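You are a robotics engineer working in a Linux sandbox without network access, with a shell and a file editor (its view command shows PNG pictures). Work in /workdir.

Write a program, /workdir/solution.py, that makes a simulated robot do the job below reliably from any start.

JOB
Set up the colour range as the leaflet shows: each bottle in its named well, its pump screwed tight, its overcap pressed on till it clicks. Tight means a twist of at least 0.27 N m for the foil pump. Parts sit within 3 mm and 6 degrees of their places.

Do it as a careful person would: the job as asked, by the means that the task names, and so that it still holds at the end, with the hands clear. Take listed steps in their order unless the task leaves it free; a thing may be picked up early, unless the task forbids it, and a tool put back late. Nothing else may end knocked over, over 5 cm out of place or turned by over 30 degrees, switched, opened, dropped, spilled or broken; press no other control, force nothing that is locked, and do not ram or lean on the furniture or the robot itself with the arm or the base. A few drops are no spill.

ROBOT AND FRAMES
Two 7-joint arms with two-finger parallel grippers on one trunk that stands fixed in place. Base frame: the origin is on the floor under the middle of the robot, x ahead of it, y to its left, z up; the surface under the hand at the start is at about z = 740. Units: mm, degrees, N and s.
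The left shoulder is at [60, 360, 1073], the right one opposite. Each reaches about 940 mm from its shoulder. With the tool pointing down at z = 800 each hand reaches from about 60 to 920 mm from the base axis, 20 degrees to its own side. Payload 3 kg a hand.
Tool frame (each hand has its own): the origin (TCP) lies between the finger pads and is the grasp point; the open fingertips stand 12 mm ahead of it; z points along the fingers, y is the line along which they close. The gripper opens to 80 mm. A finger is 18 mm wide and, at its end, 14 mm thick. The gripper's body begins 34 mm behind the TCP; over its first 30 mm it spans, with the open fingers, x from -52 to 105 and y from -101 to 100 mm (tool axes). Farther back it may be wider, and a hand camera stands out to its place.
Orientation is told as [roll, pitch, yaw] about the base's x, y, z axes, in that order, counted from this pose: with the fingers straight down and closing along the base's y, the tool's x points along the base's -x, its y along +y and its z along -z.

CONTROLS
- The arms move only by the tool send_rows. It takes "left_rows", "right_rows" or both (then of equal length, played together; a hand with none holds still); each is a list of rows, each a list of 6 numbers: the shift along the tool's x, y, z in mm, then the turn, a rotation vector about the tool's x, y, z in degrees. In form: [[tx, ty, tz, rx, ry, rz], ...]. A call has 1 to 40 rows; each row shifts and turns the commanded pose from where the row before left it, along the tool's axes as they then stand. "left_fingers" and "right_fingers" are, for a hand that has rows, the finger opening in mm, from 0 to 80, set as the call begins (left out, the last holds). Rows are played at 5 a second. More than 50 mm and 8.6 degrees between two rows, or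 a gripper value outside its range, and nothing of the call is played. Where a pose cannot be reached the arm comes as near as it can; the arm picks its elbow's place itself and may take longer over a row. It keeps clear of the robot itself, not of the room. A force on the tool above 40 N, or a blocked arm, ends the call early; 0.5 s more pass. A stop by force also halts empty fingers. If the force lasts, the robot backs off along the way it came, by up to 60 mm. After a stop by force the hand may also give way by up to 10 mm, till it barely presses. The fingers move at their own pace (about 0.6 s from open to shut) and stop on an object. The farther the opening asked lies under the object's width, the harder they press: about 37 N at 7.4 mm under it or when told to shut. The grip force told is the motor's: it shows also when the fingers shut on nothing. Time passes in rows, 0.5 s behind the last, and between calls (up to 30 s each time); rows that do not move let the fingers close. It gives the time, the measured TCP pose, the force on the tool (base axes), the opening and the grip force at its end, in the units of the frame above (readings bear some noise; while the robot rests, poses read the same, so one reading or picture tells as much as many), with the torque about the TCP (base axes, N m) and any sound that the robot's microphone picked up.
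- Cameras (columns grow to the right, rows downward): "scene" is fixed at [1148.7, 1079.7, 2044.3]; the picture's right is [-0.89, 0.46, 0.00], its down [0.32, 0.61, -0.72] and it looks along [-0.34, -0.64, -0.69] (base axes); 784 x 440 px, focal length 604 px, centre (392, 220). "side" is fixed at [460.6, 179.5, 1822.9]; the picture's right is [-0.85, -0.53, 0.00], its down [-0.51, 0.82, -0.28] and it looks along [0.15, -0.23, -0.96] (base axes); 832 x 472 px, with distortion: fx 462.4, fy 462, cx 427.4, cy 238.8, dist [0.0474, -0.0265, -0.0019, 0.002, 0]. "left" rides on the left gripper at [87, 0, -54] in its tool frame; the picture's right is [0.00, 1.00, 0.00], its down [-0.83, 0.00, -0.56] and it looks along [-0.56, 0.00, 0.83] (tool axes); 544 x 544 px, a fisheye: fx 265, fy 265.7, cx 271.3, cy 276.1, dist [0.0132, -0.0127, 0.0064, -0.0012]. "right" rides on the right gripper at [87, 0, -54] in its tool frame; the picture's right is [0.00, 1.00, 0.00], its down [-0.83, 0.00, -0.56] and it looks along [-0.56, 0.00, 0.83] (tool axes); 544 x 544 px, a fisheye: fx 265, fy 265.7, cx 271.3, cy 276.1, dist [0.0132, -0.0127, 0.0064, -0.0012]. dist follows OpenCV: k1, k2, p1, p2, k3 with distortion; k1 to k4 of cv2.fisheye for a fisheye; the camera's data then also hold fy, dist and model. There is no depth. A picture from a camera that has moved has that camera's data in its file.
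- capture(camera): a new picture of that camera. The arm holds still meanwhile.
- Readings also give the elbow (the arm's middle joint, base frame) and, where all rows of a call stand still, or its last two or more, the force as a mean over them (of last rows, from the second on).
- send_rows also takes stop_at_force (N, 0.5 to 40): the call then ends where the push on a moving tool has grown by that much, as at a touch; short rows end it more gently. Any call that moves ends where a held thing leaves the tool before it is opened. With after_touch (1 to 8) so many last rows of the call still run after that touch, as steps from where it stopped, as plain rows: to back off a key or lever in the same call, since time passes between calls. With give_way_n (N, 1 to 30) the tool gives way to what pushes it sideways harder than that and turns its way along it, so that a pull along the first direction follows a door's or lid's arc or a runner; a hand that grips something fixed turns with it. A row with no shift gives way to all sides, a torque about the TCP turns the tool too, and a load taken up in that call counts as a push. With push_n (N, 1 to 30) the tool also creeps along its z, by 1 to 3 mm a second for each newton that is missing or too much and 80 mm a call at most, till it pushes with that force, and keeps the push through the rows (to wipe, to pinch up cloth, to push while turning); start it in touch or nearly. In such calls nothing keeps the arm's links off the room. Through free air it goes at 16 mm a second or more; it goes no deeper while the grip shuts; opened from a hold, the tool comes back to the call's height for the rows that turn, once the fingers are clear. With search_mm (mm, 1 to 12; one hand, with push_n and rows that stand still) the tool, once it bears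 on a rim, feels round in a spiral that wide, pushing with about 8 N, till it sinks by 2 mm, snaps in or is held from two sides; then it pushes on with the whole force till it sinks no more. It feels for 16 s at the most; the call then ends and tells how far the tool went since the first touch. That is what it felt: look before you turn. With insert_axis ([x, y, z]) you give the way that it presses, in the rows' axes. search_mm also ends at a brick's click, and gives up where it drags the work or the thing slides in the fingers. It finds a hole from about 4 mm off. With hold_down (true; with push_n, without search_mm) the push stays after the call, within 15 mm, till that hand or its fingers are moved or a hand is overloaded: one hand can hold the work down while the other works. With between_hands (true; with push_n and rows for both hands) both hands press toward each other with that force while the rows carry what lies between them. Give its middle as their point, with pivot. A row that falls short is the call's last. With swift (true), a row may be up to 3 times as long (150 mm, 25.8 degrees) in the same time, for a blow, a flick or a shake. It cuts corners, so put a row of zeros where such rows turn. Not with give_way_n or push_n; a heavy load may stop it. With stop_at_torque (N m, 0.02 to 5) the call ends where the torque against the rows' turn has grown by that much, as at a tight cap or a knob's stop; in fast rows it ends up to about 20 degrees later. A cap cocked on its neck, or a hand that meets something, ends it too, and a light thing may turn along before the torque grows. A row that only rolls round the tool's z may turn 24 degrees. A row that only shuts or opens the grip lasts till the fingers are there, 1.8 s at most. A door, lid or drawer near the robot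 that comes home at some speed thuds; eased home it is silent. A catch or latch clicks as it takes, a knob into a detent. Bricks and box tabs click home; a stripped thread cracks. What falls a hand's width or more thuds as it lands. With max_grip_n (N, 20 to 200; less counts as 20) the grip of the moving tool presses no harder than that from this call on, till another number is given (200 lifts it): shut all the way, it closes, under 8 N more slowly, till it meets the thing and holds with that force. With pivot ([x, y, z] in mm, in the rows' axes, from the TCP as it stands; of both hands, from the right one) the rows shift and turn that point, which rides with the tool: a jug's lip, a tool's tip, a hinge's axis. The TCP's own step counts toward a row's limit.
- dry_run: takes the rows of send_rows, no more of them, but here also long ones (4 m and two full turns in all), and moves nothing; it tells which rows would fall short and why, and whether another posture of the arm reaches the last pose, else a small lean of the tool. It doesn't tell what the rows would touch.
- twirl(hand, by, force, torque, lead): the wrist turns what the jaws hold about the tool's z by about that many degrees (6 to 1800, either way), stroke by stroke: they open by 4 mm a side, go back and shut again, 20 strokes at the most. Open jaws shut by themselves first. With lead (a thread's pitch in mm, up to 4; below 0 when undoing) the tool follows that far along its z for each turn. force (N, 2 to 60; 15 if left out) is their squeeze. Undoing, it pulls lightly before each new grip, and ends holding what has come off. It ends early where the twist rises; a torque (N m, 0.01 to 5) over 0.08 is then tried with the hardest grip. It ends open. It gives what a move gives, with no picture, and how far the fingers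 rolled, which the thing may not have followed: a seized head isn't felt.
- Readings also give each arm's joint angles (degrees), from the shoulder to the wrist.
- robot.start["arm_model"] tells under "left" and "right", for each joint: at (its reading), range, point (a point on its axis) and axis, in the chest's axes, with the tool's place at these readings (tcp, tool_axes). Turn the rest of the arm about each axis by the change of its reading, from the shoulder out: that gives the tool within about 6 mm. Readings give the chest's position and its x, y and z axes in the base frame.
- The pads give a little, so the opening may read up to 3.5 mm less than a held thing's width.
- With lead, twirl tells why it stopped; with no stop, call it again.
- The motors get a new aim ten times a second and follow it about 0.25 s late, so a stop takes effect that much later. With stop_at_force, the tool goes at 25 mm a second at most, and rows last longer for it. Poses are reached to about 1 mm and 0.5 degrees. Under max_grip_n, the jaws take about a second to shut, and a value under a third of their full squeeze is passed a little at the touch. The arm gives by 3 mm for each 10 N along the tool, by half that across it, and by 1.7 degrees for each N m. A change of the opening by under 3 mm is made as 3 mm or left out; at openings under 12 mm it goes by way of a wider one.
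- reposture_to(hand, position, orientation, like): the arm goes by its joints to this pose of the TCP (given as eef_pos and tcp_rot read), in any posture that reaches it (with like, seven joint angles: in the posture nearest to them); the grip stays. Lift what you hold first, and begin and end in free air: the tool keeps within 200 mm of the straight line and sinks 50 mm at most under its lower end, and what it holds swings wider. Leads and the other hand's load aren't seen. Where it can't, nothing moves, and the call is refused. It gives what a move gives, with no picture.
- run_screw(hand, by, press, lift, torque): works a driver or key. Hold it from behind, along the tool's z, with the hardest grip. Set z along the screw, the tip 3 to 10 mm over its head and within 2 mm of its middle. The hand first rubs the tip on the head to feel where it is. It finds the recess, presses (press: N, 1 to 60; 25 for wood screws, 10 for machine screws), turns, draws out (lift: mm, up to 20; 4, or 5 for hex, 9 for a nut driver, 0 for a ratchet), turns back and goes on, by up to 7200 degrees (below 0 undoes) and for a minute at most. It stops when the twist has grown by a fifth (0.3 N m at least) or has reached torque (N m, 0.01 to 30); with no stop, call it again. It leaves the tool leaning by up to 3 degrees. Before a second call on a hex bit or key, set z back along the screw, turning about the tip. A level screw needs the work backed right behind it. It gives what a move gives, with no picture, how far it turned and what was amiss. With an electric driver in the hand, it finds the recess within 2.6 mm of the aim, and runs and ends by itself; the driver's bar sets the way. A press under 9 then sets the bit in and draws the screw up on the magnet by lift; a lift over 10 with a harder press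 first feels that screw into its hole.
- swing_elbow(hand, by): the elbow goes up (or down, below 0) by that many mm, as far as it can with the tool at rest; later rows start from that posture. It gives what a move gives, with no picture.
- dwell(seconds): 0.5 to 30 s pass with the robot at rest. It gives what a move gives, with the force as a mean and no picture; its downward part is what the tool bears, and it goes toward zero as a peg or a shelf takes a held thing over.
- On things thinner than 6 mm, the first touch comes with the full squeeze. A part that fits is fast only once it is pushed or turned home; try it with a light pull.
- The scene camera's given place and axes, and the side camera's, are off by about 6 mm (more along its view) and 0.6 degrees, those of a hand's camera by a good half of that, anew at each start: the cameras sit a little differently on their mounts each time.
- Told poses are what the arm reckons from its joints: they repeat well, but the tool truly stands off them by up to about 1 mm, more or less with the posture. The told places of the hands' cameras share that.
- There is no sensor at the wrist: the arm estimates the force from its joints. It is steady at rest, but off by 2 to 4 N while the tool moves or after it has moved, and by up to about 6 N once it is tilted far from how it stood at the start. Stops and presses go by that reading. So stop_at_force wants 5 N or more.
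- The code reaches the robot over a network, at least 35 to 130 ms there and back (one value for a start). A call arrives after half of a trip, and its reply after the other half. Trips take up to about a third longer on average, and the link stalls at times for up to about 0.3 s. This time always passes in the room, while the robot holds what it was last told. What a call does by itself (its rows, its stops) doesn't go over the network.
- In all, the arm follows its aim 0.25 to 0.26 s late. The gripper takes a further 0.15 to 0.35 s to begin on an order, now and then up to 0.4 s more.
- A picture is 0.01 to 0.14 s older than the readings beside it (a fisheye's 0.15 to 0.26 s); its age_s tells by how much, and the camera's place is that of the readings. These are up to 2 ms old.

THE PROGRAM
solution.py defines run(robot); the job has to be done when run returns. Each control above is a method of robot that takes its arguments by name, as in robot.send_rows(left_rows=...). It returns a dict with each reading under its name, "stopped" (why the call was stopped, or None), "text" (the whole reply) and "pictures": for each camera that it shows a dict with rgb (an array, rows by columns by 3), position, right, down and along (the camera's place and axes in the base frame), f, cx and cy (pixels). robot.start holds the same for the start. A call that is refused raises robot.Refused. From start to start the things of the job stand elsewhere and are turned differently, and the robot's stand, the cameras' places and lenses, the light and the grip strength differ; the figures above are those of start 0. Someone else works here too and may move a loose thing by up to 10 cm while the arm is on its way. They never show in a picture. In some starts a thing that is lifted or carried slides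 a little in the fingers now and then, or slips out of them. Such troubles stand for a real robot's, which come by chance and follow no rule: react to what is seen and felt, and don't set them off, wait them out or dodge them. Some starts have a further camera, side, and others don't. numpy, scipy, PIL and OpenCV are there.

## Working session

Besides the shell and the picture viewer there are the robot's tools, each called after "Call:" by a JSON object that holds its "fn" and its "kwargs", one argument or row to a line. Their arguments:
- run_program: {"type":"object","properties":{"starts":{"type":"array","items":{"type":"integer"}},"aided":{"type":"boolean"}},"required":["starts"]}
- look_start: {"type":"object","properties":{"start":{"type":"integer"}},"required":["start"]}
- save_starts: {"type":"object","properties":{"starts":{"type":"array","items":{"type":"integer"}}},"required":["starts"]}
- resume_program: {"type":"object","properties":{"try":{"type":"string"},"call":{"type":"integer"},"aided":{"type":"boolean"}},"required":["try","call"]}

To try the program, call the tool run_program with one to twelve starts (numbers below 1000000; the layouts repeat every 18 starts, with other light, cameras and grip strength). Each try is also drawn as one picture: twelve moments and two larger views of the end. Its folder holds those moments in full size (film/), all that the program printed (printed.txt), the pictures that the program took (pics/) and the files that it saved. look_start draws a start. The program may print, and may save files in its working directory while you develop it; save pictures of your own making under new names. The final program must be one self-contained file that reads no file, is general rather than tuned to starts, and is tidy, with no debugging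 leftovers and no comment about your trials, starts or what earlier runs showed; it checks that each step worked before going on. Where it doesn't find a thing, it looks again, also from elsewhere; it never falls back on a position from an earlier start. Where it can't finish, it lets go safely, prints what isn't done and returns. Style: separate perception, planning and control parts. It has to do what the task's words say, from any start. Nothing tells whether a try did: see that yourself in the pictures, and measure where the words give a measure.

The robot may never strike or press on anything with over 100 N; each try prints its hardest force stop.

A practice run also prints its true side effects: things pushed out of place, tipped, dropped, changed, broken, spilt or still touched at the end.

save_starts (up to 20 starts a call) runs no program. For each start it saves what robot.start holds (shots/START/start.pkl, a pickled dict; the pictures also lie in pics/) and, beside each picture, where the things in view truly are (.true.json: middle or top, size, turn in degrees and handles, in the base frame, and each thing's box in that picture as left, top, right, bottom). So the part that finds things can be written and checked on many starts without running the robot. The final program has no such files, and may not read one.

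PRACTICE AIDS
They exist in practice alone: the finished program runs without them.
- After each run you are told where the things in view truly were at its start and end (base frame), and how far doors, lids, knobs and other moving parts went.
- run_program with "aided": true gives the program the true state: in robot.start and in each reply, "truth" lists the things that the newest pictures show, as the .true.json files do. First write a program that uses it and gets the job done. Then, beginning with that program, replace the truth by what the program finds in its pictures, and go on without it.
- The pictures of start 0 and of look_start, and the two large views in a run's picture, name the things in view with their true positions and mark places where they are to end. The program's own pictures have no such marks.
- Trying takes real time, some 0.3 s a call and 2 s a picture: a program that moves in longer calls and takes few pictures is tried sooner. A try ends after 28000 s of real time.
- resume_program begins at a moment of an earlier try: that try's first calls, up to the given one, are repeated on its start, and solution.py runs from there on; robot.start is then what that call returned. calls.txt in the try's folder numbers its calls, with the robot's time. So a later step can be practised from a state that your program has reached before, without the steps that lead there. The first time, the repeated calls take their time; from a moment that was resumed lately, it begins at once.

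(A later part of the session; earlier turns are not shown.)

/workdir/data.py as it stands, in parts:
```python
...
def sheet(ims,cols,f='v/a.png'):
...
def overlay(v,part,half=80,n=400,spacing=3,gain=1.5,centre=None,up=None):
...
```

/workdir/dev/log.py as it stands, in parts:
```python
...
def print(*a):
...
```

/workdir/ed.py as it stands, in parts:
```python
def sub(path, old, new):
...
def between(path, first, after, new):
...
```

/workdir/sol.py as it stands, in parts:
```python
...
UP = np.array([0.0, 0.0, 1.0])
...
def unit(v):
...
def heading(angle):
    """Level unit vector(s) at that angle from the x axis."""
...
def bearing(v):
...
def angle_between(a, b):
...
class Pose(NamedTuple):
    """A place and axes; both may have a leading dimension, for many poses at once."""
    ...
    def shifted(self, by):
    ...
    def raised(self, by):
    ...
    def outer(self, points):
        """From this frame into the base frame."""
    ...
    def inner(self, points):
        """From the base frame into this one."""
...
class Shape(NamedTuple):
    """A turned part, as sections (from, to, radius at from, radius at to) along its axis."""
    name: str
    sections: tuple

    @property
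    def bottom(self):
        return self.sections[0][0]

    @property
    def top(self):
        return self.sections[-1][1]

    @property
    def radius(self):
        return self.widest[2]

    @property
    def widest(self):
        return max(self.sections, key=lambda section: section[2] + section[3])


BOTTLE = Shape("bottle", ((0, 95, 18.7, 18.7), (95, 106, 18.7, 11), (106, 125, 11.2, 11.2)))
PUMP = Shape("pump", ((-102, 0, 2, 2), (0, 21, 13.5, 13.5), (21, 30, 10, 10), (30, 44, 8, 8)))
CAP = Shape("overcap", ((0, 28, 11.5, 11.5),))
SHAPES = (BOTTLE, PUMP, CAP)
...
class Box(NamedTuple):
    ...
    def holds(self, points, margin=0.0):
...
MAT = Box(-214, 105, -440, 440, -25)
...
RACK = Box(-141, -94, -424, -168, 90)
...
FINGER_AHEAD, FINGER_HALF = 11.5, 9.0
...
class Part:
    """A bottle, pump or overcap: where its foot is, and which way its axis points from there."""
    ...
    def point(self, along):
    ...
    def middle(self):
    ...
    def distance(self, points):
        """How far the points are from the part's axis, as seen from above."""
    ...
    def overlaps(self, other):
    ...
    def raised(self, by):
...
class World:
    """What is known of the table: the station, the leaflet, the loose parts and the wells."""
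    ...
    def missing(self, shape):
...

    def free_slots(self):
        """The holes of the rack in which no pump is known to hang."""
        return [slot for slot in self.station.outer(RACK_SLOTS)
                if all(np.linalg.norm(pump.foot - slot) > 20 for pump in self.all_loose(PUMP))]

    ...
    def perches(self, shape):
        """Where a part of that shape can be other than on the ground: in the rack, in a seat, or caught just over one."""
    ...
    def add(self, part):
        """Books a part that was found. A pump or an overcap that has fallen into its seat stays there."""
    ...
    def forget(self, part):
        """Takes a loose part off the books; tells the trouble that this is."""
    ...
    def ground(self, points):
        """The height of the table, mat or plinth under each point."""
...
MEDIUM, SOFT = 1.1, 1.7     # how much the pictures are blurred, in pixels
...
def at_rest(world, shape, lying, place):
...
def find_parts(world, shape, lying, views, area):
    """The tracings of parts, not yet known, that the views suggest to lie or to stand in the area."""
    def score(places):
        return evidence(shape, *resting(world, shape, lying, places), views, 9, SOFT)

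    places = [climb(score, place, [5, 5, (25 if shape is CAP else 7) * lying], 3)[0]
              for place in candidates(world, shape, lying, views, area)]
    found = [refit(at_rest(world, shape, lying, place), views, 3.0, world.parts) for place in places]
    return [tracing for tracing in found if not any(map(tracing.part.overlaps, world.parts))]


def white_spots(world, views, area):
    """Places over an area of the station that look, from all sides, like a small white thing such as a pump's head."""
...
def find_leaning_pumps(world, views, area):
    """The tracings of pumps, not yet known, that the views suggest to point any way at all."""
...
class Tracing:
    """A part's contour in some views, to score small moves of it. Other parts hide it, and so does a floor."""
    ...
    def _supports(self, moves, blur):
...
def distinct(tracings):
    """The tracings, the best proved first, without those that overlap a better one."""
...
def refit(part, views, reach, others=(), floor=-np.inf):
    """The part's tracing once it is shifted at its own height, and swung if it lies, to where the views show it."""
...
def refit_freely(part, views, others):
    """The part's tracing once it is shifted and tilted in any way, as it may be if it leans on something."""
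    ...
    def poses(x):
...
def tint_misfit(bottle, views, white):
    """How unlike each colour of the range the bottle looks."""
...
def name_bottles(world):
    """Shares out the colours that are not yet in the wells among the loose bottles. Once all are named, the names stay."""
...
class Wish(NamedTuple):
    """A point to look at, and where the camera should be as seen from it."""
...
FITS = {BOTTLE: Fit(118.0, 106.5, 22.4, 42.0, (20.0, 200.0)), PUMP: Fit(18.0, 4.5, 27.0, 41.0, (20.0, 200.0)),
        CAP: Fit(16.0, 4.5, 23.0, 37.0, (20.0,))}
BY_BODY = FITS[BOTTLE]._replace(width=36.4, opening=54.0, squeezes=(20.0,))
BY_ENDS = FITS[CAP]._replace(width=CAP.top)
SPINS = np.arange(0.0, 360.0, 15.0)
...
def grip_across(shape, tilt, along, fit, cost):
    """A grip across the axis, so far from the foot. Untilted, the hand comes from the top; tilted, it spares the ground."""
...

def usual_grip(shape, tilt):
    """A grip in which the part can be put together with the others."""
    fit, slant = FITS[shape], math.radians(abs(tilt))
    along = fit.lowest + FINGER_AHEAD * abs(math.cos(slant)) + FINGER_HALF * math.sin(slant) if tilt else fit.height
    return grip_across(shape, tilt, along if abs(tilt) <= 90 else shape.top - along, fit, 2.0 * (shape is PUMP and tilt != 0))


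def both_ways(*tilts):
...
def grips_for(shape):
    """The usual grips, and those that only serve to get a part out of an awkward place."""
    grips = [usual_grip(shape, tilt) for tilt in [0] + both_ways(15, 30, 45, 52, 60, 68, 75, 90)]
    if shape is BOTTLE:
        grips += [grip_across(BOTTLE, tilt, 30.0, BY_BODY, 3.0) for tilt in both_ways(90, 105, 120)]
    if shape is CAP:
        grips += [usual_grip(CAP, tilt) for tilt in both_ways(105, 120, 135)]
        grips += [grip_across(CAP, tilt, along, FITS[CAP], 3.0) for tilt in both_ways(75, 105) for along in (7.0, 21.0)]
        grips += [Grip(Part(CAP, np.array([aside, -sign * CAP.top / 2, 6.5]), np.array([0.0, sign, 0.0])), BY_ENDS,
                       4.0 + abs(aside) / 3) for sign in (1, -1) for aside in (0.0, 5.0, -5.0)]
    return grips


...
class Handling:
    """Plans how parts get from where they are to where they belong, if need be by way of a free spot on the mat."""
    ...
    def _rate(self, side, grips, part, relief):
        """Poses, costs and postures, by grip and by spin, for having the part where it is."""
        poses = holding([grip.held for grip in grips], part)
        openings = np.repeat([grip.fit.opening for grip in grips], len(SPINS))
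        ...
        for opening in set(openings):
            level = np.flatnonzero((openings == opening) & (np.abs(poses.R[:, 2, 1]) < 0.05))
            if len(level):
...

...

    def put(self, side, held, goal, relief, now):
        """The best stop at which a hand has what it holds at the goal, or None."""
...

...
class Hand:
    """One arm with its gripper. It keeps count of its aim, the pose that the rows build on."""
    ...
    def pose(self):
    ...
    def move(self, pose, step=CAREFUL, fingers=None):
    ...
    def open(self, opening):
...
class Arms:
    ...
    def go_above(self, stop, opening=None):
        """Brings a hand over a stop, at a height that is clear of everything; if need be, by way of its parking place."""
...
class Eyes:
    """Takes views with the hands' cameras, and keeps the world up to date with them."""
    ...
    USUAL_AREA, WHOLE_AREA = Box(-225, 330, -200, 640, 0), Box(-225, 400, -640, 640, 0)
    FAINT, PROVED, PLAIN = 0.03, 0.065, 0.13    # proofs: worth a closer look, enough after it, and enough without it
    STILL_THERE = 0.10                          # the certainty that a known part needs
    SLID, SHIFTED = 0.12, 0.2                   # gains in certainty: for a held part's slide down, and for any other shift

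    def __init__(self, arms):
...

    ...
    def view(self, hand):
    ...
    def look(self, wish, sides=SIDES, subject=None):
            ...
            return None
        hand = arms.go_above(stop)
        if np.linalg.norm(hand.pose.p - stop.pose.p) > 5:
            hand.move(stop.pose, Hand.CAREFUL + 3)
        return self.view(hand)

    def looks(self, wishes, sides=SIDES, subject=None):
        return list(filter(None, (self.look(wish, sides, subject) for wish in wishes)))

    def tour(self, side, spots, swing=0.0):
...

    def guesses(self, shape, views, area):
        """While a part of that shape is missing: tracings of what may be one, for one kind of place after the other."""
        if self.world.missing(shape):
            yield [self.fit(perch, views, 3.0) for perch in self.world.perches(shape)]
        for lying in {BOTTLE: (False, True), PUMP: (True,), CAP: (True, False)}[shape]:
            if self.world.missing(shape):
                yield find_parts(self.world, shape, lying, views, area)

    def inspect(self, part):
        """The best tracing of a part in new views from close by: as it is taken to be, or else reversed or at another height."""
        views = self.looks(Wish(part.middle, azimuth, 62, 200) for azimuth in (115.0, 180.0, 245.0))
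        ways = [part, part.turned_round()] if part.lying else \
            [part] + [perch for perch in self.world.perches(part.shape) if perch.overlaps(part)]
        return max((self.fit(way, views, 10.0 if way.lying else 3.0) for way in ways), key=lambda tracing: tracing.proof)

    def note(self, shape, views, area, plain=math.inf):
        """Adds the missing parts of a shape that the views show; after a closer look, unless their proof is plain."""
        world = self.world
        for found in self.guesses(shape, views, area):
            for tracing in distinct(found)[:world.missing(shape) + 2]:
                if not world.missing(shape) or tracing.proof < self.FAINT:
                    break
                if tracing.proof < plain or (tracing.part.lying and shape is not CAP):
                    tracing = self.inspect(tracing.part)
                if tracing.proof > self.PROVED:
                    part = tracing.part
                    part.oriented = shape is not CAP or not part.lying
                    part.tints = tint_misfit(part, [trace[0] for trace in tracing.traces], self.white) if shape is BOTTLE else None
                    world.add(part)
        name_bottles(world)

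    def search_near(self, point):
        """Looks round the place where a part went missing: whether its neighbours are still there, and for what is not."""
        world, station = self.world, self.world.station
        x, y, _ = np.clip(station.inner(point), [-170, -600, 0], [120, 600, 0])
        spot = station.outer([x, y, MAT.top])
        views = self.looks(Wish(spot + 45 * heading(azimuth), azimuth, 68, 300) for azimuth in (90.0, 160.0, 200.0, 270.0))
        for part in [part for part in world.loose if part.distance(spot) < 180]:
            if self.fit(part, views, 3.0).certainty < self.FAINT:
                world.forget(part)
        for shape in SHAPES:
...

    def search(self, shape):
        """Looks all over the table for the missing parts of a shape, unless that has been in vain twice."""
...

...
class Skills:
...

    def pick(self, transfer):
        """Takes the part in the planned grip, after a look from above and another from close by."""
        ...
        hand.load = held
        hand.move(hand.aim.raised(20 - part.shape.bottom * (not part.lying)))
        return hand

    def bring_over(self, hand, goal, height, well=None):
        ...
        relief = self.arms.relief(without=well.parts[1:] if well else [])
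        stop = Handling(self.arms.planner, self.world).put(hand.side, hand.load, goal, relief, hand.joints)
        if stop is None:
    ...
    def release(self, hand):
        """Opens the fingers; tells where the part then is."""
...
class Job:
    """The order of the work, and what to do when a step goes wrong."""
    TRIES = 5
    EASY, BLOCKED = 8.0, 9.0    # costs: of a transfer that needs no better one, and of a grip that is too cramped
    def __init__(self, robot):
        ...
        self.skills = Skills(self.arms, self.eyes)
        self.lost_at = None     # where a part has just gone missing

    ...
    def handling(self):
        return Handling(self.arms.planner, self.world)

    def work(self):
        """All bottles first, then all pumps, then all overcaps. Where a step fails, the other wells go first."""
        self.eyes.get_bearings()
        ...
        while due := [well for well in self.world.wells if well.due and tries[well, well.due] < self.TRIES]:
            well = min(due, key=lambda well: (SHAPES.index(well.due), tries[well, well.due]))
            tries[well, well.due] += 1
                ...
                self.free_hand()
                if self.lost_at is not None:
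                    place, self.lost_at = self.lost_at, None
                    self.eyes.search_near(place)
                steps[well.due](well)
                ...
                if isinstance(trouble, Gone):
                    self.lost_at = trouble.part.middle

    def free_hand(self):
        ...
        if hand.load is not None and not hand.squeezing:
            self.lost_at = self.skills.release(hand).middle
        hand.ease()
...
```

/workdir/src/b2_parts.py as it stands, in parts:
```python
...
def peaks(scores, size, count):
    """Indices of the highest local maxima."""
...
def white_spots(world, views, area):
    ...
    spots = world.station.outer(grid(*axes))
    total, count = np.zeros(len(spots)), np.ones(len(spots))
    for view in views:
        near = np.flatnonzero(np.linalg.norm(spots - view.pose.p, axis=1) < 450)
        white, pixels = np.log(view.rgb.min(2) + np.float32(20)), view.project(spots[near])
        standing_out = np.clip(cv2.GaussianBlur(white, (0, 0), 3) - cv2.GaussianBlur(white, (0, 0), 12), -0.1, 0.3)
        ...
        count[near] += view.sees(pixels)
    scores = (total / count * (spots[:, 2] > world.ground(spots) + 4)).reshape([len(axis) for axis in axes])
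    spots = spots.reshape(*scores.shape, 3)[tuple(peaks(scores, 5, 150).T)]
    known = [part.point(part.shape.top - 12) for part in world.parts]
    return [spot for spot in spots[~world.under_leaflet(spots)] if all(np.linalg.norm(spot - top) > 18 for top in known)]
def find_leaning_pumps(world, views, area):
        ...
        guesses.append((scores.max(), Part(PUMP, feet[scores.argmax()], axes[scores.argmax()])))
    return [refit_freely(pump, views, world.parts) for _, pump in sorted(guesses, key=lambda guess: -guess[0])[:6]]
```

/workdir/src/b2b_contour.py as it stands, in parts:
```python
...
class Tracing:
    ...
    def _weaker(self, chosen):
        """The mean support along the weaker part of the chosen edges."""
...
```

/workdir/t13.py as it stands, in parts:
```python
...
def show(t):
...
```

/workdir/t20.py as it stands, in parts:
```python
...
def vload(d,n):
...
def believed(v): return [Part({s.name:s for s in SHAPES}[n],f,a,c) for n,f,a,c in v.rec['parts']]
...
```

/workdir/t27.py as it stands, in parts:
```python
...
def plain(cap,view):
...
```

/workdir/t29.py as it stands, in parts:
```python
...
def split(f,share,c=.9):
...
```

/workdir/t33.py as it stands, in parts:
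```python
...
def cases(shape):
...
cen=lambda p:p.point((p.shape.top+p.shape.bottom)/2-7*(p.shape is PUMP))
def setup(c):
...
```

```bash
cd /workdir; cat > t36.py <<'E'
from t33 import *
I=[('031_start58',597),('031_start58',898),('031_start61',337),('031_start63',599),('031_start66',1235),('031_start58',456),('031_start63',906),('031_start66',546),('031_start58',885),('031_start63',535),('031_start69',601)]
def insp(run,line):
    d='runs/'+run; L=open(d+'/log.txt').read().split('\n'); l=L[line-1]
    ns=[int(x.split()[1]) for x in L[line:line+40] if x.startswith('   pic')][:3]
    mid=np.array(eval(l.split('@')[1].split('ax')[0])); ax=unit(eval(l.split('ax')[1])); V=[vload(d,n) for n in ns]
    P=believed(V[-1]); w=World(Pose(*V[-1].rec['station'])); w.loose=P
    t=min((t for t in V[-1].rec['truth'] if t['name']=='foil pump'),key=lambda t:np.linalg.norm(t['centre']-(mid-65*ax)))
    return V,w,Part(PUMP,mid-22*ax,ax),t
if __name__=='__main__':
    ims=[]
    for run,line in I:
        V,w,p,t=insp(run,line)
        a=refit(p,V,10. if p.lying else 3.,w.parts); b=refit_freely(a.part,V,w.parts)
        print(run,line,t['tilt'],*[f"| {x.proof:.2f} q{x.certainty:.2f} err {np.linalg.norm(cen(x.part)-t['centre']):.0f} tilt {angle_between(x.part.axis,UP):.0f}" for x in (a,b)])
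        if len(ims)<12 and line in (597,337,1235,456,906,885): ims+=[overlay(V[k],b.part,60,300,4,1.2,b.part.point(-5)) for k in (0,2)]
    sheet(ims,4)
E
python t36.py
```

```text
031_start58 597 47 | 0.00 q-0.01 err 125 tilt 90 | 0.00 q0.01 err 118 tilt 97
031_start58 898 90 | 0.23 q0.37 err 1 tilt 90 | 0.24 q0.38 err 1 tilt 91
031_start61 337 90 | 0.07 q0.14 err 2 tilt 90 | 0.07 q0.16 err 2 tilt 90
031_start63 599 90 | 0.20 q0.24 err 2 tilt 90 | 0.23 q0.28 err 1 tilt 89
031_start66 1235 90 | 0.25 q0.34 err 1 tilt 90 | 0.27 q0.36 err 1 tilt 91
031_start58 456 0 | 0.00 q0.02 err 111 tilt 90 | 0.00 q0.02 err 113 tilt 91
031_start63 906 90 | 0.00 q-0.03 err 310 tilt 90 | 0.00 q0.00 err 310 tilt 103
031_start66 546 0 | 0.00 q0.01 err 109 tilt 90 | 0.04 q0.07 err 97 tilt 103
031_start58 885 20 | 0.01 q0.03 err 20 tilt 0 | 0.13 q0.20 err 1 tilt 20
031_start63 535 1 | 0.12 q0.11 err 6 tilt 0 | 0.31 q0.30 err 1 tilt 1
031_start69 601 6 | 0.14 q0.13 err 7 tilt 0 | 0.22 q0.26 err 1 tilt 6
```

View /workdir/v/a.png

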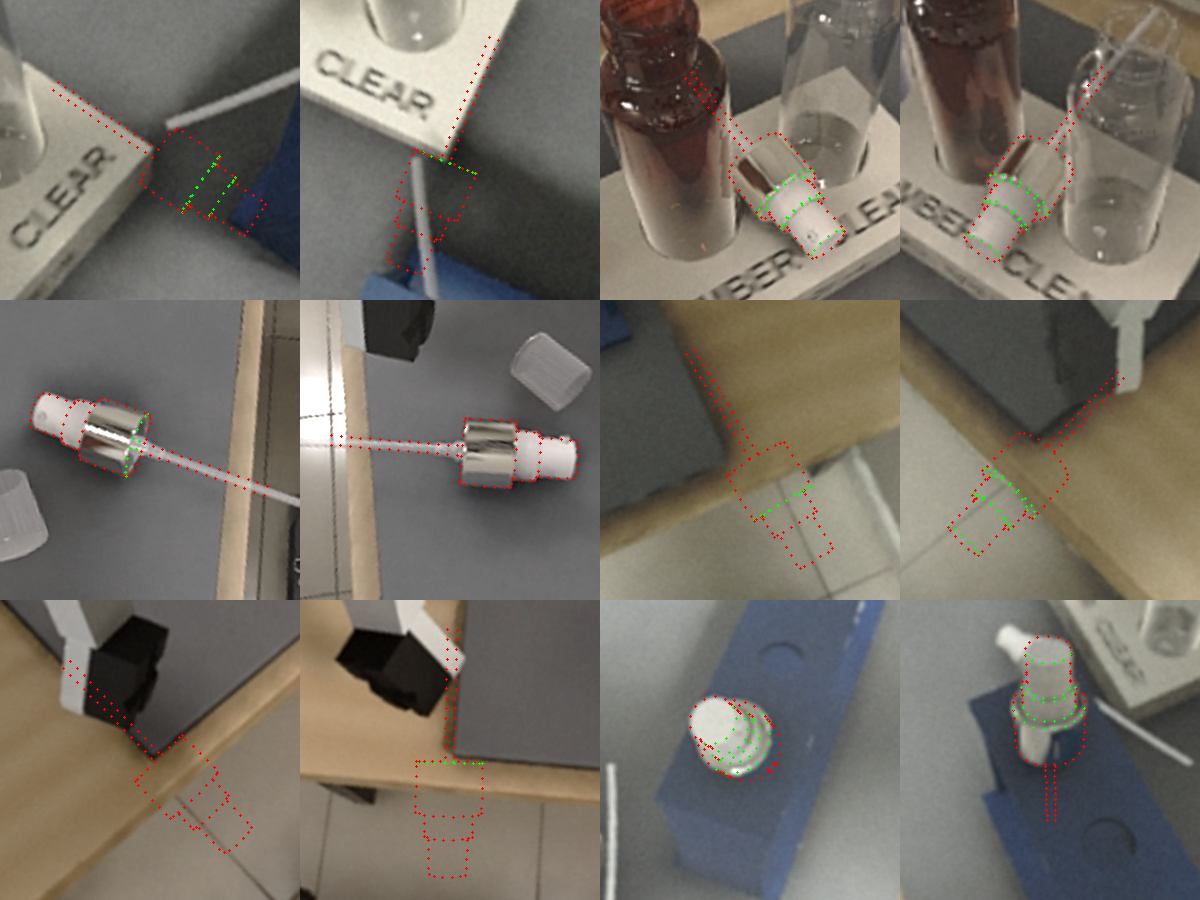

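```bash
cd /workdir; cp -r src src_v5; cat > e1.py <<'E'
from ed import *
f='src/e2_eyes.py'
sub(f,'''    FAINT, PROVED, PLAIN = 0.03, 0.065, 0.13    # proofs: worth a closer look, enough after it, and enough without it
    STILL_THERE = 0.10                          # the certainty that a known part needs
    SLID, SHIFTED = 0.12, 0.2                   # gains in certainty: for a held part's slide down, and for any other shift
''','''    FAINT, PLAIN = 0.03, 0.13                           # proofs: worth a closer look, and enough without one
    PROVED = {BOTTLE: 0.13, PUMP: 0.065, CAP: 0.15}     # proofs that are enough after it
    LEANING = 0.05                                      # the gain in proof that shows a part to lean on something
    STILL_THERE = 0.10                                  # the certainty that a known part needs
    SLID, SHIFTED = 0.12, 0.2                           # gains in certainty: for a held part's slide down, and for other shifts
''')
sub(f,'''        hand = arms.go_above(stop)
        if np.linalg.norm(hand.pose.p - stop.pose.p) > 5:
            hand.move(stop.pose, Hand.CAREFUL + 3)
        return self.view(hand)
''','''        try:
            hand = arms.go_above(stop)
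            if np.linalg.norm(hand.pose.p - stop.pose.p) > 5:
                hand.move(stop.pose, Hand.LADEN)
        except Trouble as trouble:
            return print(f"{trouble}; doing without that view")
        return self.view(hand)
''')
between(f,'''    def guesses(self''','''    def search(self, shape)''','''    def guesses(self, shape, views, area):
        """While a part of that shape is missing: tracings of what may be one, for one kind of place after the other."""
        if self.world.missing(shape):
            yield [self.fit(perch, views, 3.0) for perch in self.world.perches(shape)]
        for lying in {BOTTLE: (False, True), PUMP: (True,), CAP: (True, False)}[shape]:
            if self.world.missing(shape):
                yield find_parts(self.world, shape, lying, views, area)
        if self.world.missing(shape) and shape is PUMP:
            yield find_leaning_pumps(self.world, views, area)

    def inspect(self, part):
        """The best tracing of a part in new views from close by: at rest about there, or else leaning on something."""
        world = self.world
        views = self.looks(Wish(part.middle, azimuth, 62, 200) for azimuth in (115.0, 180.0, 245.0))
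        ways = [at_rest(world, part.shape, True, [*part.middle[:2], bearing(part.axis) + end]) for end in (0, 180)] \\
            if part.lying else [part] + [perch for perch in world.perches(part.shape) if perch.overlaps(part)]
        rests = [self.fit(way, views, 10.0 if way.lying else 3.0) for way in ways]
        resting = max(rests, key=lambda tracing: tracing.proof)
        leans = [refit_freely(way, views, world.parts) for way in (part, resting.part) if part.shape is not CAP]
        if part.shape is PUMP:
            x, y, _ = world.station.inner(part.middle)
            leans += find_leaning_pumps(world, views, Box(x - 50, x + 50, y - 50, y + 50, 0))
        return max([resting] + leans, key=lambda tracing: tracing.proof + self.LEANING * (tracing is resting))

    def note(self, shape, views, area, plain=math.inf):
        """Adds the missing parts of a shape that the views show; after a closer look, unless their proof is plain."""
        world = self.world
        for found in self.guesses(shape, views, area):
            for tracing in distinct(found)[:world.missing(shape) + 2]:
                if not world.missing(shape) or tracing.proof < self.FAINT:
                    break
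                if tracing.proof < plain or (tracing.part.lying and shape is not CAP):
                    tracing = self.inspect(tracing.part)
                    if tracing.proof < self.PROVED[shape] / (1 + self.fruitless[shape]) or world.knows(tracing.part):
                        continue
                part = tracing.part
                part.oriented = shape is not CAP or not part.lying
                part.tints = tint_misfit(part, [trace[0] for trace in tracing.traces], self.white) if shape is BOTTLE else None
                world.add(part)
        name_bottles(world)

    def search_near(self, lost):
        """Looks round the place where a part went missing: whether its neighbours are still there, and for what is not."""
        world, station = self.world, self.world.station
        x, y, _ = np.clip(station.inner(lost.middle), [-170, -600, 0], [120, 600, 0])
        spot = station.outer([x, y, MAT.top])
        views = self.looks(Wish(spot + 45 * heading(azimuth), azimuth, 68, 300) for azimuth in (90.0, 160.0, 200.0, 270.0))
        if lost.shape is PUMP:      # it may well be caught high up, on the rack or on a bottle
            views += self.looks(Wish(spot + 140 * UP, azimuth, 58, 260) for azimuth in (120.0, 240.0))
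        for part in [part for part in world.loose if part.distance(spot) < 180]:
            if self.fit(part, views, 3.0).certainty < self.FAINT:
                world.forget(part)
        for shape in SHAPES:
            self.note(shape, views, Box(x - 240, x + 240, y - 240, y + 240, 0))

''')
f='src/e4_job.py'
sub(f,'''        self.lost_at = None     # where a part has just gone missing''','''        self.lost = None    # a part that has just gone missing''')
sub(f,'''Where a step fails, the other wells go first.''','''Where a step fails twice, the other wells go first.''')
sub(f,'''(SHAPES.index(well.due), tries[well, well.due]))''','''(SHAPES.index(well.due), tries[well, well.due] // 2))''')
sub(f,'''                if self.lost_at is not None:
                    place, self.lost_at = self.lost_at, None
                    self.eyes.search_near(place)''','''                if self.lost is not None:
                    lost, self.lost = self.lost, None
                    self.eyes.search_near(lost)''')
sub(f,'''self.lost_at = trouble.part.middle''','''self.lost = trouble.part''')
sub(f,'''self.lost_at = self.skills.release(hand).middle''','''self.lost = self.skills.release(hand)''')
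sub(f,'TRIES = 5','TRIES = 6')
f='src/a_model.py'
sub(f,'''    def free_slots(self):''','''    def knows(self, part):
        """Whether the part takes the room of one that is known, other than by standing on it."""
        return any(part.overlaps(other) and abs(part.middle[2] - other.middle[2]) < 0.5 * other.shape.top for other in self.parts)

    def free_slots(self):''')
f='src/b2_parts.py'
sub(f,'''    return [tracing for tracing in found if not any(map(tracing.part.overlaps, world.parts))]''','''    return [tracing for tracing in found if not world.knows(tracing.part)]''')
f='src/c2_grips.py'
sub(f,'''BY_ENDS =''','''BY_HEAD = FITS[PUMP]._replace(lowest=30.5, width=15.4, opening=29.0, squeezes=(20.0,))
BY_ENDS =''')
sub(f,'''def usual_grip(shape, tilt):
    """A grip in which the part can be put together with the others."""
    fit, slant = FITS[shape], math.radians(abs(tilt))
    along = fit.lowest + FINGER_AHEAD * abs(math.cos(slant)) + FINGER_HALF * math.sin(slant) if tilt else fit.height
    return grip_across(shape, tilt, along if abs(tilt) <= 90 else shape.top - along, fit, 2.0 * (shape is PUMP and tilt != 0))
''','''def upper_grip(shape, tilt, fit, cost=0.0):
    """A grip that leaves the part's foot free to be put together with the others."""
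    slant = math.radians(abs(tilt))
    along = fit.lowest + FINGER_AHEAD * abs(math.cos(slant)) + FINGER_HALF * math.sin(slant) if tilt else fit.height
    return grip_across(shape, tilt, along if abs(tilt) <= 90 else shape.top - along, fit, cost)
''')
sub(f,'''    grips = [usual_grip(shape, tilt) for tilt in [0] + both_ways(15, 30, 45, 52, 60, 68, 75, 90)]
''','''    grips = [upper_grip(shape, tilt, FITS[shape], 2.0 * (shape is PUMP and tilt != 0))
             for tilt in [0] + both_ways(15, 30, 45, 52, 60, 68, 75, 90)]
''')
sub(f,'''    if shape is CAP:
        grips += [usual_grip(CAP, tilt) for''','''    if shape is PUMP:
        grips += [upper_grip(PUMP, tilt, BY_HEAD, 6.0) for tilt in both_ways(52, 60, 75, 90)]
    if shape is CAP:
        grips += [upper_grip(CAP, tilt, FITS[CAP]) for''')
sub(f,'''(np.abs(poses.R[:, 2, 1]) < 0.05))''','''(np.abs(poses.R[:, 2, 1]) < (0.05 if part.lying else 0.4)))''')
sub(f,'''    def put(self, side''','''    def way_out(self, part):
        """The first move of a part that is picked up. A pump's tube comes out of the rack or a bottle lengthwise."""
        tube = self.world.station.inner(part.point(np.linspace(PUMP.bottom, 0, 10)))
        if part.shape is PUMP and (not part.lying or RACK.holds(tube).any()):
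            return (20 - PUMP.bottom) * unit(part.axis + max(0.0, 0.45 - part.axis[2]) * UP)
        return 20 * UP

    def put(self, side''')
f='src/e3_skills.py'
sub(f,'''        hand.move(hand.aim.raised(20 - part.shape.bottom * (not part.lying)))
''','''        hand.move(hand.aim.shifted(self.handling.way_out(part)))
''')
sub(f,'''    def pick(self, transfer):''','''    @property
    def handling(self):
        return Handling(self.arms.planner, self.world)

    def pick(self, transfer):''')
sub(f,'''Handling(self.arms.planner, self.world).put(''','''self.handling.put(''')
f='src/e4_job.py'
sub(f,'''        return Handling(self.arms.planner, self.world)''','''        return self.skills.handling''')
E
python e1.py; grep -n "usual_grip" -r src t13.py jobsim.py; python build.py dev/log.py dev/drop.py; cat > t37.py <<'E'
from t36 import *
import sol
class A: pass
for run,line in I:
    V,w,p,t=insp(run,line); e=Eyes(A()); e.arms.world=w; e.looks=lambda *a:V; t0=time.time()
    x=e.inspect(p)
    print(run,line,t['tilt'],f"| {x.proof:.2f} q{x.certainty:.2f} err {np.linalg.norm(cen(x.part)-t['centre']):.0f} tilt {angle_between(x.part.axis,UP):.0f}",w.knows(x.part),'t %.1f'%(time.time()-t0))
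E
python t37.py
```

```text
2551 lines
031_start58 597 47 | 0.00 q-0.01 err 125 tilt 90 False t 1.6
031_start58 898 90 | 0.23 q0.37 err 1 tilt 90 False t 2.2
031_start61 337 90 | 0.07 q0.14 err 2 tilt 90 False t 2.1
031_start63 599 90 | 0.20 q0.24 err 2 tilt 90 False t 2.1
031_start66 1235 90 | 0.25 q0.34 err 1 tilt 90 False t 1.8
031_start58 456 0 | 0.06 q0.07 err 143 tilt 70 False t 1.6
031_start63 906 90 | 0.00 q-0.03 err 310 tilt 90 False t 1.5
031_start66 546 0 | 0.12 q0.12 err 189 tilt 93 False t 1.5
031_start58 885 20 | 0.12 q0.20 err 0 tilt 20 False t 1.9
031_start63 535 1 | 0.31 q0.30 err 1 tilt 1 False t 1.9
031_start69 601 6 | 0.22 q0.26 err 1 tilt 6 False t 1.8
```

```bash
cd /workdir; cat > t38.py <<'E'
from t36 import *
class A: pass
ims=[]
for run,line in [I[5],I[7]]:
    V,w,p,t=insp(run,line); e=Eyes(A()); e.arms.world=w; e.looks=lambda *a:V
    x=e.inspect(p); print(w.station.inner(x.part.middle),[len(tr[1]) for tr in x.traces])
    ims+=[overlay(V[k],x.part,60,300,4,1.2,x.part.point(10)) for k in (0,1,2)]
sheet(ims,3)
E
python t38.py
```

```text
[-241.8 -408.7  154.5] [90, 36]
[-231.7 -446.   155.2] [81]
```

View /workdir/v/a.png

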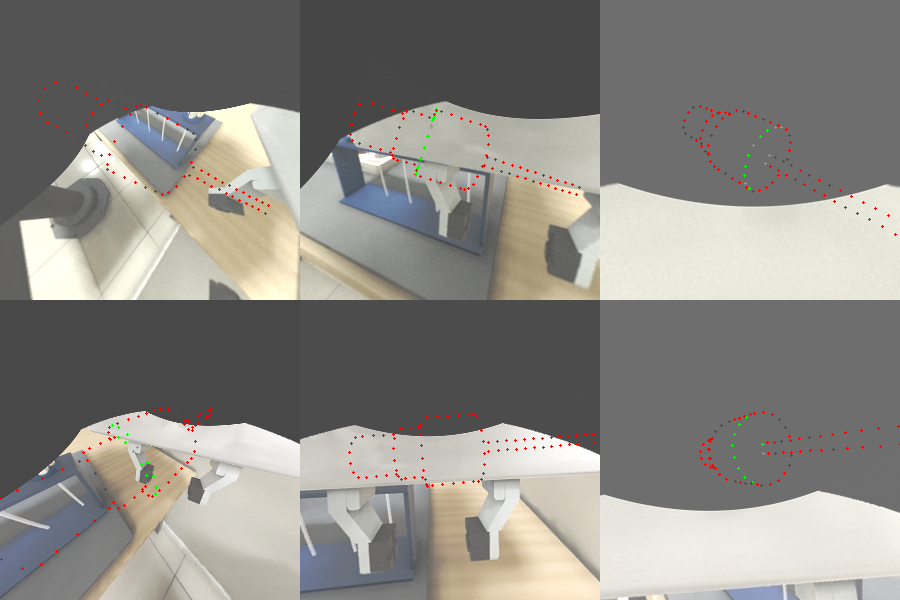

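```bash
cd /workdir; cat > e1.py <<'E'
from ed import *
f='src/b2_parts.py'
sub(f,'''        near = np.flatnonzero(np.linalg.norm(spots - view.pose.p, axis=1) < 450)
        white, pixels''','''        distance = np.linalg.norm(spots - view.pose.p, axis=1)
        near = np.flatnonzero((distance > 130) & (distance < 450))
        white, pixels''')
sub(f,'''    total, count = np.zeros(len(spots)), np.ones(len(spots))''','''    total, count = np.zeros(len(spots)), np.zeros(len(spots))''')
sub(f,'''    scores = (total / count * (spots[:, 2] > world.ground(spots) + 4)).reshape([len(axis) for axis in axes])
    spots = spots.reshape(*scores.shape, 3)[tuple(peaks(scores, 5, 150).T)]
''','''    scores = (total / (count + 1) * (count > 1) * (spots[:, 2] > world.ground(spots) + 4)).reshape(*map(len, axes))
    tops = tuple(peaks(scores, 5, 150).T)
    spots = spots.reshape(*scores.shape, 3)[tops][scores[tops] > 0]
''')
sub(f,'''    return [refit_freely(pump, views, world.parts) for _, pump in sorted(guesses, key=lambda guess: -guess[0])[:6]]''',
'''    found = [refit_freely(pump, views, world.parts) for _, pump in sorted(guesses, key=lambda guess: -guess[0])[:6]]
    return [tracing for tracing in found if len(tracing.traces) > 1 and not world.knows(tracing.part)]''')
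E
python e1.py; python build.py dev/log.py dev/drop.py; python t37.py; (python t33.py 0 2 > o1.txt &); python t33.py 1 2 > o2.txt; sleep 8; sort -n o1.txt o2.txt | cut -c1-190
```

```text
2554 lines
031_start58 597 47 | 0.00 q-0.01 err 125 tilt 90 False t 2.0
031_start58 898 90 | 0.23 q0.37 err 1 tilt 90 False t 2.2
031_start61 337 90 | 0.07 q0.14 err 2 tilt 90 False t 2.3
031_start63 599 90 | 0.20 q0.24 err 2 tilt 90 False t 2.2
031_start66 1235 90 | 0.25 q0.34 err 1 tilt 90 False t 2.1
031_start58 456 0 | 0.06 q0.05 err 84 tilt 106 False t 2.1
031_start63 906 90 | 0.00 q-0.03 err 310 tilt 90 False t 2.0
031_start66 546 0 | 0.00 q0.01 err 109 tilt 90 False t 2.3
031_start58 885 20 | 0.12 q0.20 err 0 tilt 20 False t 2.0
031_start63 535 1 | 0.31 q0.30 err 1 tilt 1 False t 1.8
031_start69 601 6 | 0.22 q0.26 err 1 tilt 6 False t 2.0
0 031_start56 [-118. -195.   54.] 0 rank [] | lean 0.05/47/64 0.00/191/100 | lying 0.00/243/90 0.00/203/90 0.00/165/90 | 3 3
1 031_start56 [-118. -345.   54.] 0 rank [64] | lean 0.05/213/46 0.01/240/16 0.00/113/77 | lying 0.00/178/90 0.00/243/90 0.00/145/83 | 3 3
2 031_start58 [-103. -188.   75.] 47 rank [4] | lean 0.21/118/3 0.14/5/50 0.11/166/8 | lying 0.00/268/90 0.00/176/90 0.00/271/90 | 2 3
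3 031_start58 [-122. -246.   54.] 0 rank [] | lean 0.00/263/73 0.00/116/90 0.00/86/107 | lying 0.00/251/98 0.00/133/90 0.00/269/90 | 2 2
4 031_start58 [-126. -212.   59.] 20 rank [15, 16, 18] | lean 0.17/114/90 0.00/175/115 0.00/57/74 | lying 0.18/114/90 0.00/125/90 0.00/224/73 | 4 3
5 031_start58 [ -61. -150.  -11.] 90 rank [1] | lean 0.17/1/90 0.00/207/115 0.00/149/74 | lying 0.18/1/90 0.00/157/90 0.00/141/73 | 4 3
6 031_start61 [ 36. -93.  15.] 90 rank [1, 4, 6] | lean 0.02/0/91 0.00/96/121 0.00/81/64 | lying 0.00/96/98 0.00/144/98 0.00/201/98 | 4 3
7 031_start61 [-119. -346.   54.] 0 rank [2] | lean 0.18/1/1 0.00/282/90 0.00/255/49 | lying 0.00/216/90 0.00/237/90 0.00/184/90 | 4 3
8 031_start63 [-1. 70. 76.] 1 rank [121] | lean 0.00/166/101 0.00/108/67 | lying 0.00/86/90 0.00/161/90 0.00/233/90 | 3 3
9 031_start63 [21. 83. 15.] 90 rank [0] | lean 0.20/1/90 0.00/206/101 | lying 0.19/2/90 0.00/257/90 0.00/289/90 | 2 3
10 031_start63 [-184.  133.  -11.] 90 rank [4] | lean 0.03/209/20 0.00/14/100 0.00/274/58 | lying 0.00/159/90 0.00/207/96 0.00/2/90 | 2 3
11 031_start66 [-210.  158.  -11.] 90 rank [0] | lean 0.06/302/11 0.00/128/84 0.00/312/101 | lying 0.00/205/96 0.00/326/90 0.00/365/90 | 2 3
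12 031_start66 [-111. -155.   -3.] 99 rank [0, 1, 2] | lean 0.02/280/120 0.00/29/75 | lying 0.00/2/96 0.00/210/90 0.00/166/90 | 3 4
13 031_start66 [-101. -354.   76.] 47 rank [88, 131, 138] | lean 0.11/426/73 0.00/115/99 | lying 0.03/217/76 0.00/211/90 0.00/160/90 | 2 3
14 031_start69 [ 3. 64. 70.] 6 rank [132] | lean 0.09/193/112 0.00/219/128 0.00/251/88 | lying 0.00/116/90 0.00/149/98 0.00/279/90 | 2 3
15 031_start69 [ 1. 64. 60.] 0 rank [137] | lean 0.01/262/115 0.00/183/43 | lying 0.05/211/96 0.00/68/90 0.00/246/90 | 2 3
16 032_start72 [ -72. -119.  -11.] 90 rank [0] | lean 0.05/1/91 0.00/147/96 0.00/91/85 | lying 0.08/75/100 0.00/112/90 0.00/127/96 | 3 3
17 032_start73 [-118. -296.   54.] 0 rank [101] | lean 0.03/10/57 0.03/204/73 | lying 0.00/246/90 0.00/167/90 0.00/175/90 | 2 3
18 032_start74 [  -0. -128.   60.] 0 rank [] | lean 0.00/266/57 0.00/323/49 0.00/136/115 | lying 0.00/105/98 0.00/225/96 0.00/295/90 | 2 3
19 032_start76 [  3. -68.  70.] 8 rank [] | lean 0.00/255/69 0.00/80/105 0.00/237/81 | lying 0.00/112/100 0.00/89/100 0.00/292/90 | 2 3
20 032_start76 [-123. -398.   54.] 0 rank [1] | lean 0.13/233/131 0.01/233/114 | lying 0.00/254/90 0.00/122/90 0.00/118/83 | 3 3
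21 032_start80 [-118. -396.   54.] 0 rank [56] | lean 0.00/342/102 | lying 0.00/434/96 0.00/319/90 0.00/479/90 | 3 3
22 032_start80 [-121. -181.    3.] 105 rank [96] | lean 0.00/190/76 0.00/168/88 0.00/162/86 | lying 0.00/219/90 0.00/170/90 0.00/248/90 | 2 3
23 032_start80 [ -75. -272.   40.] 6 rank [] | lean 0.07/16/18 0.06/229/112 0.03/110/107 | lying 0.00/118/90 0.00/278/90 0.00/249/90 | 3 3
```

```bash
cd /workdir; cat > e1.py <<'E'
from ed import *
f='src/b2b_contour.py'
between(f,'''        """The same for a part that is sought''','''

def distinct''','''        """The same for a part that is sought: the sides and the ends of its body both have to show."""
        points, tangents = (np.vstack([np.zeros((0, 3))] + [trace[k] for trace in self.traces]) for k in (1, 2))
        body, sides = (points - self.part.foot) @ self.part.axis > -1, np.abs(tangents @ self.part.axis) > 0.9
        return math.sqrt(max(self._weaker(body & sides), 0) * max(self._weaker(body & ~sides), 0))
''')
E
python e1.py; python build.py dev/log.py dev/drop.py; python t37.py; (python t33.py 0 2 > o1.txt &); python t33.py 1 2 > o2.txt; sleep 8; sort -n o1.txt o2.txt | cut -c1-190 | sed 's/_start//'
```

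```text
2554 lines
031_start58 597 47 | 0.00 q-0.01 err 125 tilt 90 False t 1.6
031_start58 898 90 | 0.23 q0.37 err 1 tilt 90 False t 2.0
031_start61 337 90 | 0.07 q0.14 err 2 tilt 90 False t 2.0
031_start63 599 90 | 0.19 q0.24 err 2 tilt 90 False t 1.8
031_start66 1235 90 | 0.26 q0.34 err 1 tilt 90 False t 2.1
031_start58 456 0 | 0.00 q0.02 err 111 tilt 90 False t 1.8
031_start63 906 90 | 0.00 q-0.03 err 310 tilt 90 False t 1.7
031_start66 546 0 | 0.00 q0.01 err 109 tilt 90 False t 1.9
031_start58 885 20 | 0.27 q0.20 err 0 tilt 20 False t 1.8
031_start63 535 1 | 0.31 q0.30 err 1 tilt 1 False t 1.7
031_start69 601 6 | 0.22 q0.26 err 1 tilt 6 False t 1.8
0 03156 [-118. -195.   54.] 0 rank [] | lean 0.06/47/64 0.00/191/100 | lying 0.00/243/90 0.00/203/90 0.00/165/90 | 3 2
1 03156 [-118. -345.   54.] 0 rank [64] | lean 0.04/134/107 0.03/213/46 0.02/240/16 | lying 0.00/178/90 0.00/243/90 0.00/145/83 | 3 3
2 03158 [-103. -188.   75.] 47 rank [4] | lean 0.20/5/50 0.08/166/8 0.08/135/17 | lying 0.00/268/90 0.00/176/90 0.00/271/90 | 2 2
3 03158 [-122. -246.   54.] 0 rank [] | lean 0.00/263/73 0.00/116/90 0.00/86/107 | lying 0.00/251/98 0.00/133/90 0.00/269/90 | 2 3
4 03158 [-126. -212.   59.] 20 rank [15, 16, 18] | lean 0.15/114/90 0.04/57/74 0.03/175/115 | lying 0.15/114/90 0.00/125/90 0.00/224/73 | 2 3
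5 03158 [ -61. -150.  -11.] 90 rank [1] | lean 0.15/1/90 0.04/149/74 0.03/207/115 | lying 0.15/1/90 0.00/157/90 0.00/141/73 | 2 3
6 03161 [ 36. -93.  15.] 90 rank [1, 4, 6] | lean 0.02/0/91 0.02/293/127 0.00/96/121 | lying 0.00/96/98 0.00/144/98 0.00/201/98 | 2 3
7 03161 [-119. -346.   54.] 0 rank [2] | lean 0.27/1/1 0.04/151/85 0.00/282/90 | lying 0.00/216/90 0.00/237/90 0.00/184/90 | 2 3
8 03163 [-1. 70. 76.] 1 rank [121] | lean 0.00/166/101 0.00/108/67 | lying 0.00/86/90 0.00/161/90 0.00/233/90 | 2 3
9 03163 [21. 83. 15.] 90 rank [0] | lean 0.19/1/90 0.00/206/101 | lying 0.18/2/90 0.00/257/90 0.00/289/90 | 2 3
10 03163 [-184.  133.  -11.] 90 rank [4] | lean 0.07/209/20 0.01/343/64 0.00/14/100 | lying 0.00/159/90 0.00/207/96 0.00/2/90 | 3 3
11 03166 [-210.  158.  -11.] 90 rank [0] | lean 0.03/302/11 0.03/128/84 0.00/312/101 | lying 0.00/205/96 0.00/326/90 0.00/365/90 | 2 3
12 03166 [-111. -155.   -3.] 99 rank [0, 1, 2] | lean 0.02/280/120 0.00/29/75 | lying 0.00/2/96 0.00/210/90 0.00/166/90 | 3 3
13 03166 [-101. -354.   76.] 47 rank [88, 131, 138] | lean 0.11/413/71 0.00/115/99 | lying 0.00/211/90 0.00/217/76 0.00/160/90 | 2 2
14 03169 [ 3. 64. 70.] 6 rank [132] | lean 0.07/193/112 0.00/219/128 0.00/251/88 | lying 0.00/116/90 0.00/149/98 0.00/279/90 | 2 3
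15 03169 [ 1. 64. 60.] 0 rank [137] | lean 0.01/183/43 0.00/262/115 | lying 0.04/211/96 0.00/68/90 0.00/246/90 | 2 3
16 03272 [ -72. -119.  -11.] 90 rank [0] | lean 0.03/1/91 0.01/248/109 0.00/147/96 | lying 0.03/1/90 0.00/112/90 0.00/127/96 | 2 3
17 03273 [-118. -296.   54.] 0 rank [101] | lean 0.03/10/57 0.00/204/73 | lying 0.00/246/90 0.00/167/90 0.00/175/90 | 2 2
18 03274 [  -0. -128.   60.] 0 rank [] | lean 0.00/266/57 0.00/323/49 0.00/136/115 | lying 0.00/105/98 0.00/225/96 0.00/295/90 | 2 3
19 03276 [  3. -68.  70.] 8 rank [] | lean 0.07/255/69 0.00/80/105 0.00/237/81 | lying 0.00/112/100 0.00/89/100 0.00/292/90 | 3 3
20 03276 [-123. -398.   54.] 0 rank [1] | lean 0.13/326/56 0.05/233/114 | lying 0.00/254/90 0.00/122/90 0.00/118/83 | 2 3
21 03280 [-118. -396.   54.] 0 rank [56] | lean 0.00/342/102 | lying 0.00/434/96 0.00/319/90 0.00/479/90 | 2 3
22 03280 [-121. -181.    3.] 105 rank [96] | lean 0.00/190/76 0.00/168/88 0.00/162/86 | lying 0.00/219/90 0.00/170/90 0.00/248/90 | 2 2
23 03280 [ -75. -272.   40.] 6 rank [] | lean 0.07/16/18 0.06/229/112 0.03/153/128 | lying 0.00/118/90 0.00/278/90 0.00/249/90 | 2 2
```

```bash
cd /workdir; cat > t39.py <<'E'
from t33 import *
C=cases(PUMP); ims=[]
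for i in map(int,sys.argv[1:]):
    V,w,A=setup(C[i]); t=C[i][2]
    S=white_spots(w,V,A); F=find_leaning_pumps(w,V,A)+find_parts(w,PUMP,True,V,A)
    x=min(F,key=lambda f:np.linalg.norm(cen(f.part)-t['centre'])); p=x.part
    sup=x._supports(Pose(np.zeros((1,3)),np.eye(3)[None]),MEDIUM)[0]
    print(i,'err',np.linalg.norm(cen(p)-t['centre']).round(),'proof %.2f q %.2f mean %.2f'%(x.proof,x.certainty,sup@x.weights/x.weights.sum()),[(len(tr[1]),round(float(np.linalg.norm(tr[0].pose.p-p.middle))),round(float(Tracing(p,[tr[0]],w.parts).proof),2)) for tr in x.traces])
    ims+=[overlay(v,p,50,260,5,1.2,p.point(10)) for v in V[:4]]
sheet(ims,4)
E
python t39.py 10 11 12 16
```

```text
10 err 2.0 proof 0.00 q 0.23 mean 0.39 [(139, 296, 0.0), (110, 324, 0.0), (92, 395, 0.0)]
11 err 3.0 proof 0.00 q 0.20 mean 0.38 [(117, 307, 0.0), (123, 259, 0.0), (133, 290, 0.0), (108, 355, 0.0)]
12 err 2.0 proof 0.00 q 0.25 mean 0.44 [(98, 358, 0.0), (166, 250, 0.0), (166, 249, 0.09), (106, 324, 0.0)]
16 err 1.0 proof 0.03 q 0.27 mean 0.44 [(90, 365, 0.0), (104, 329, 0.0), (118, 293, 0.0), (157, 271, 0.08)]
```

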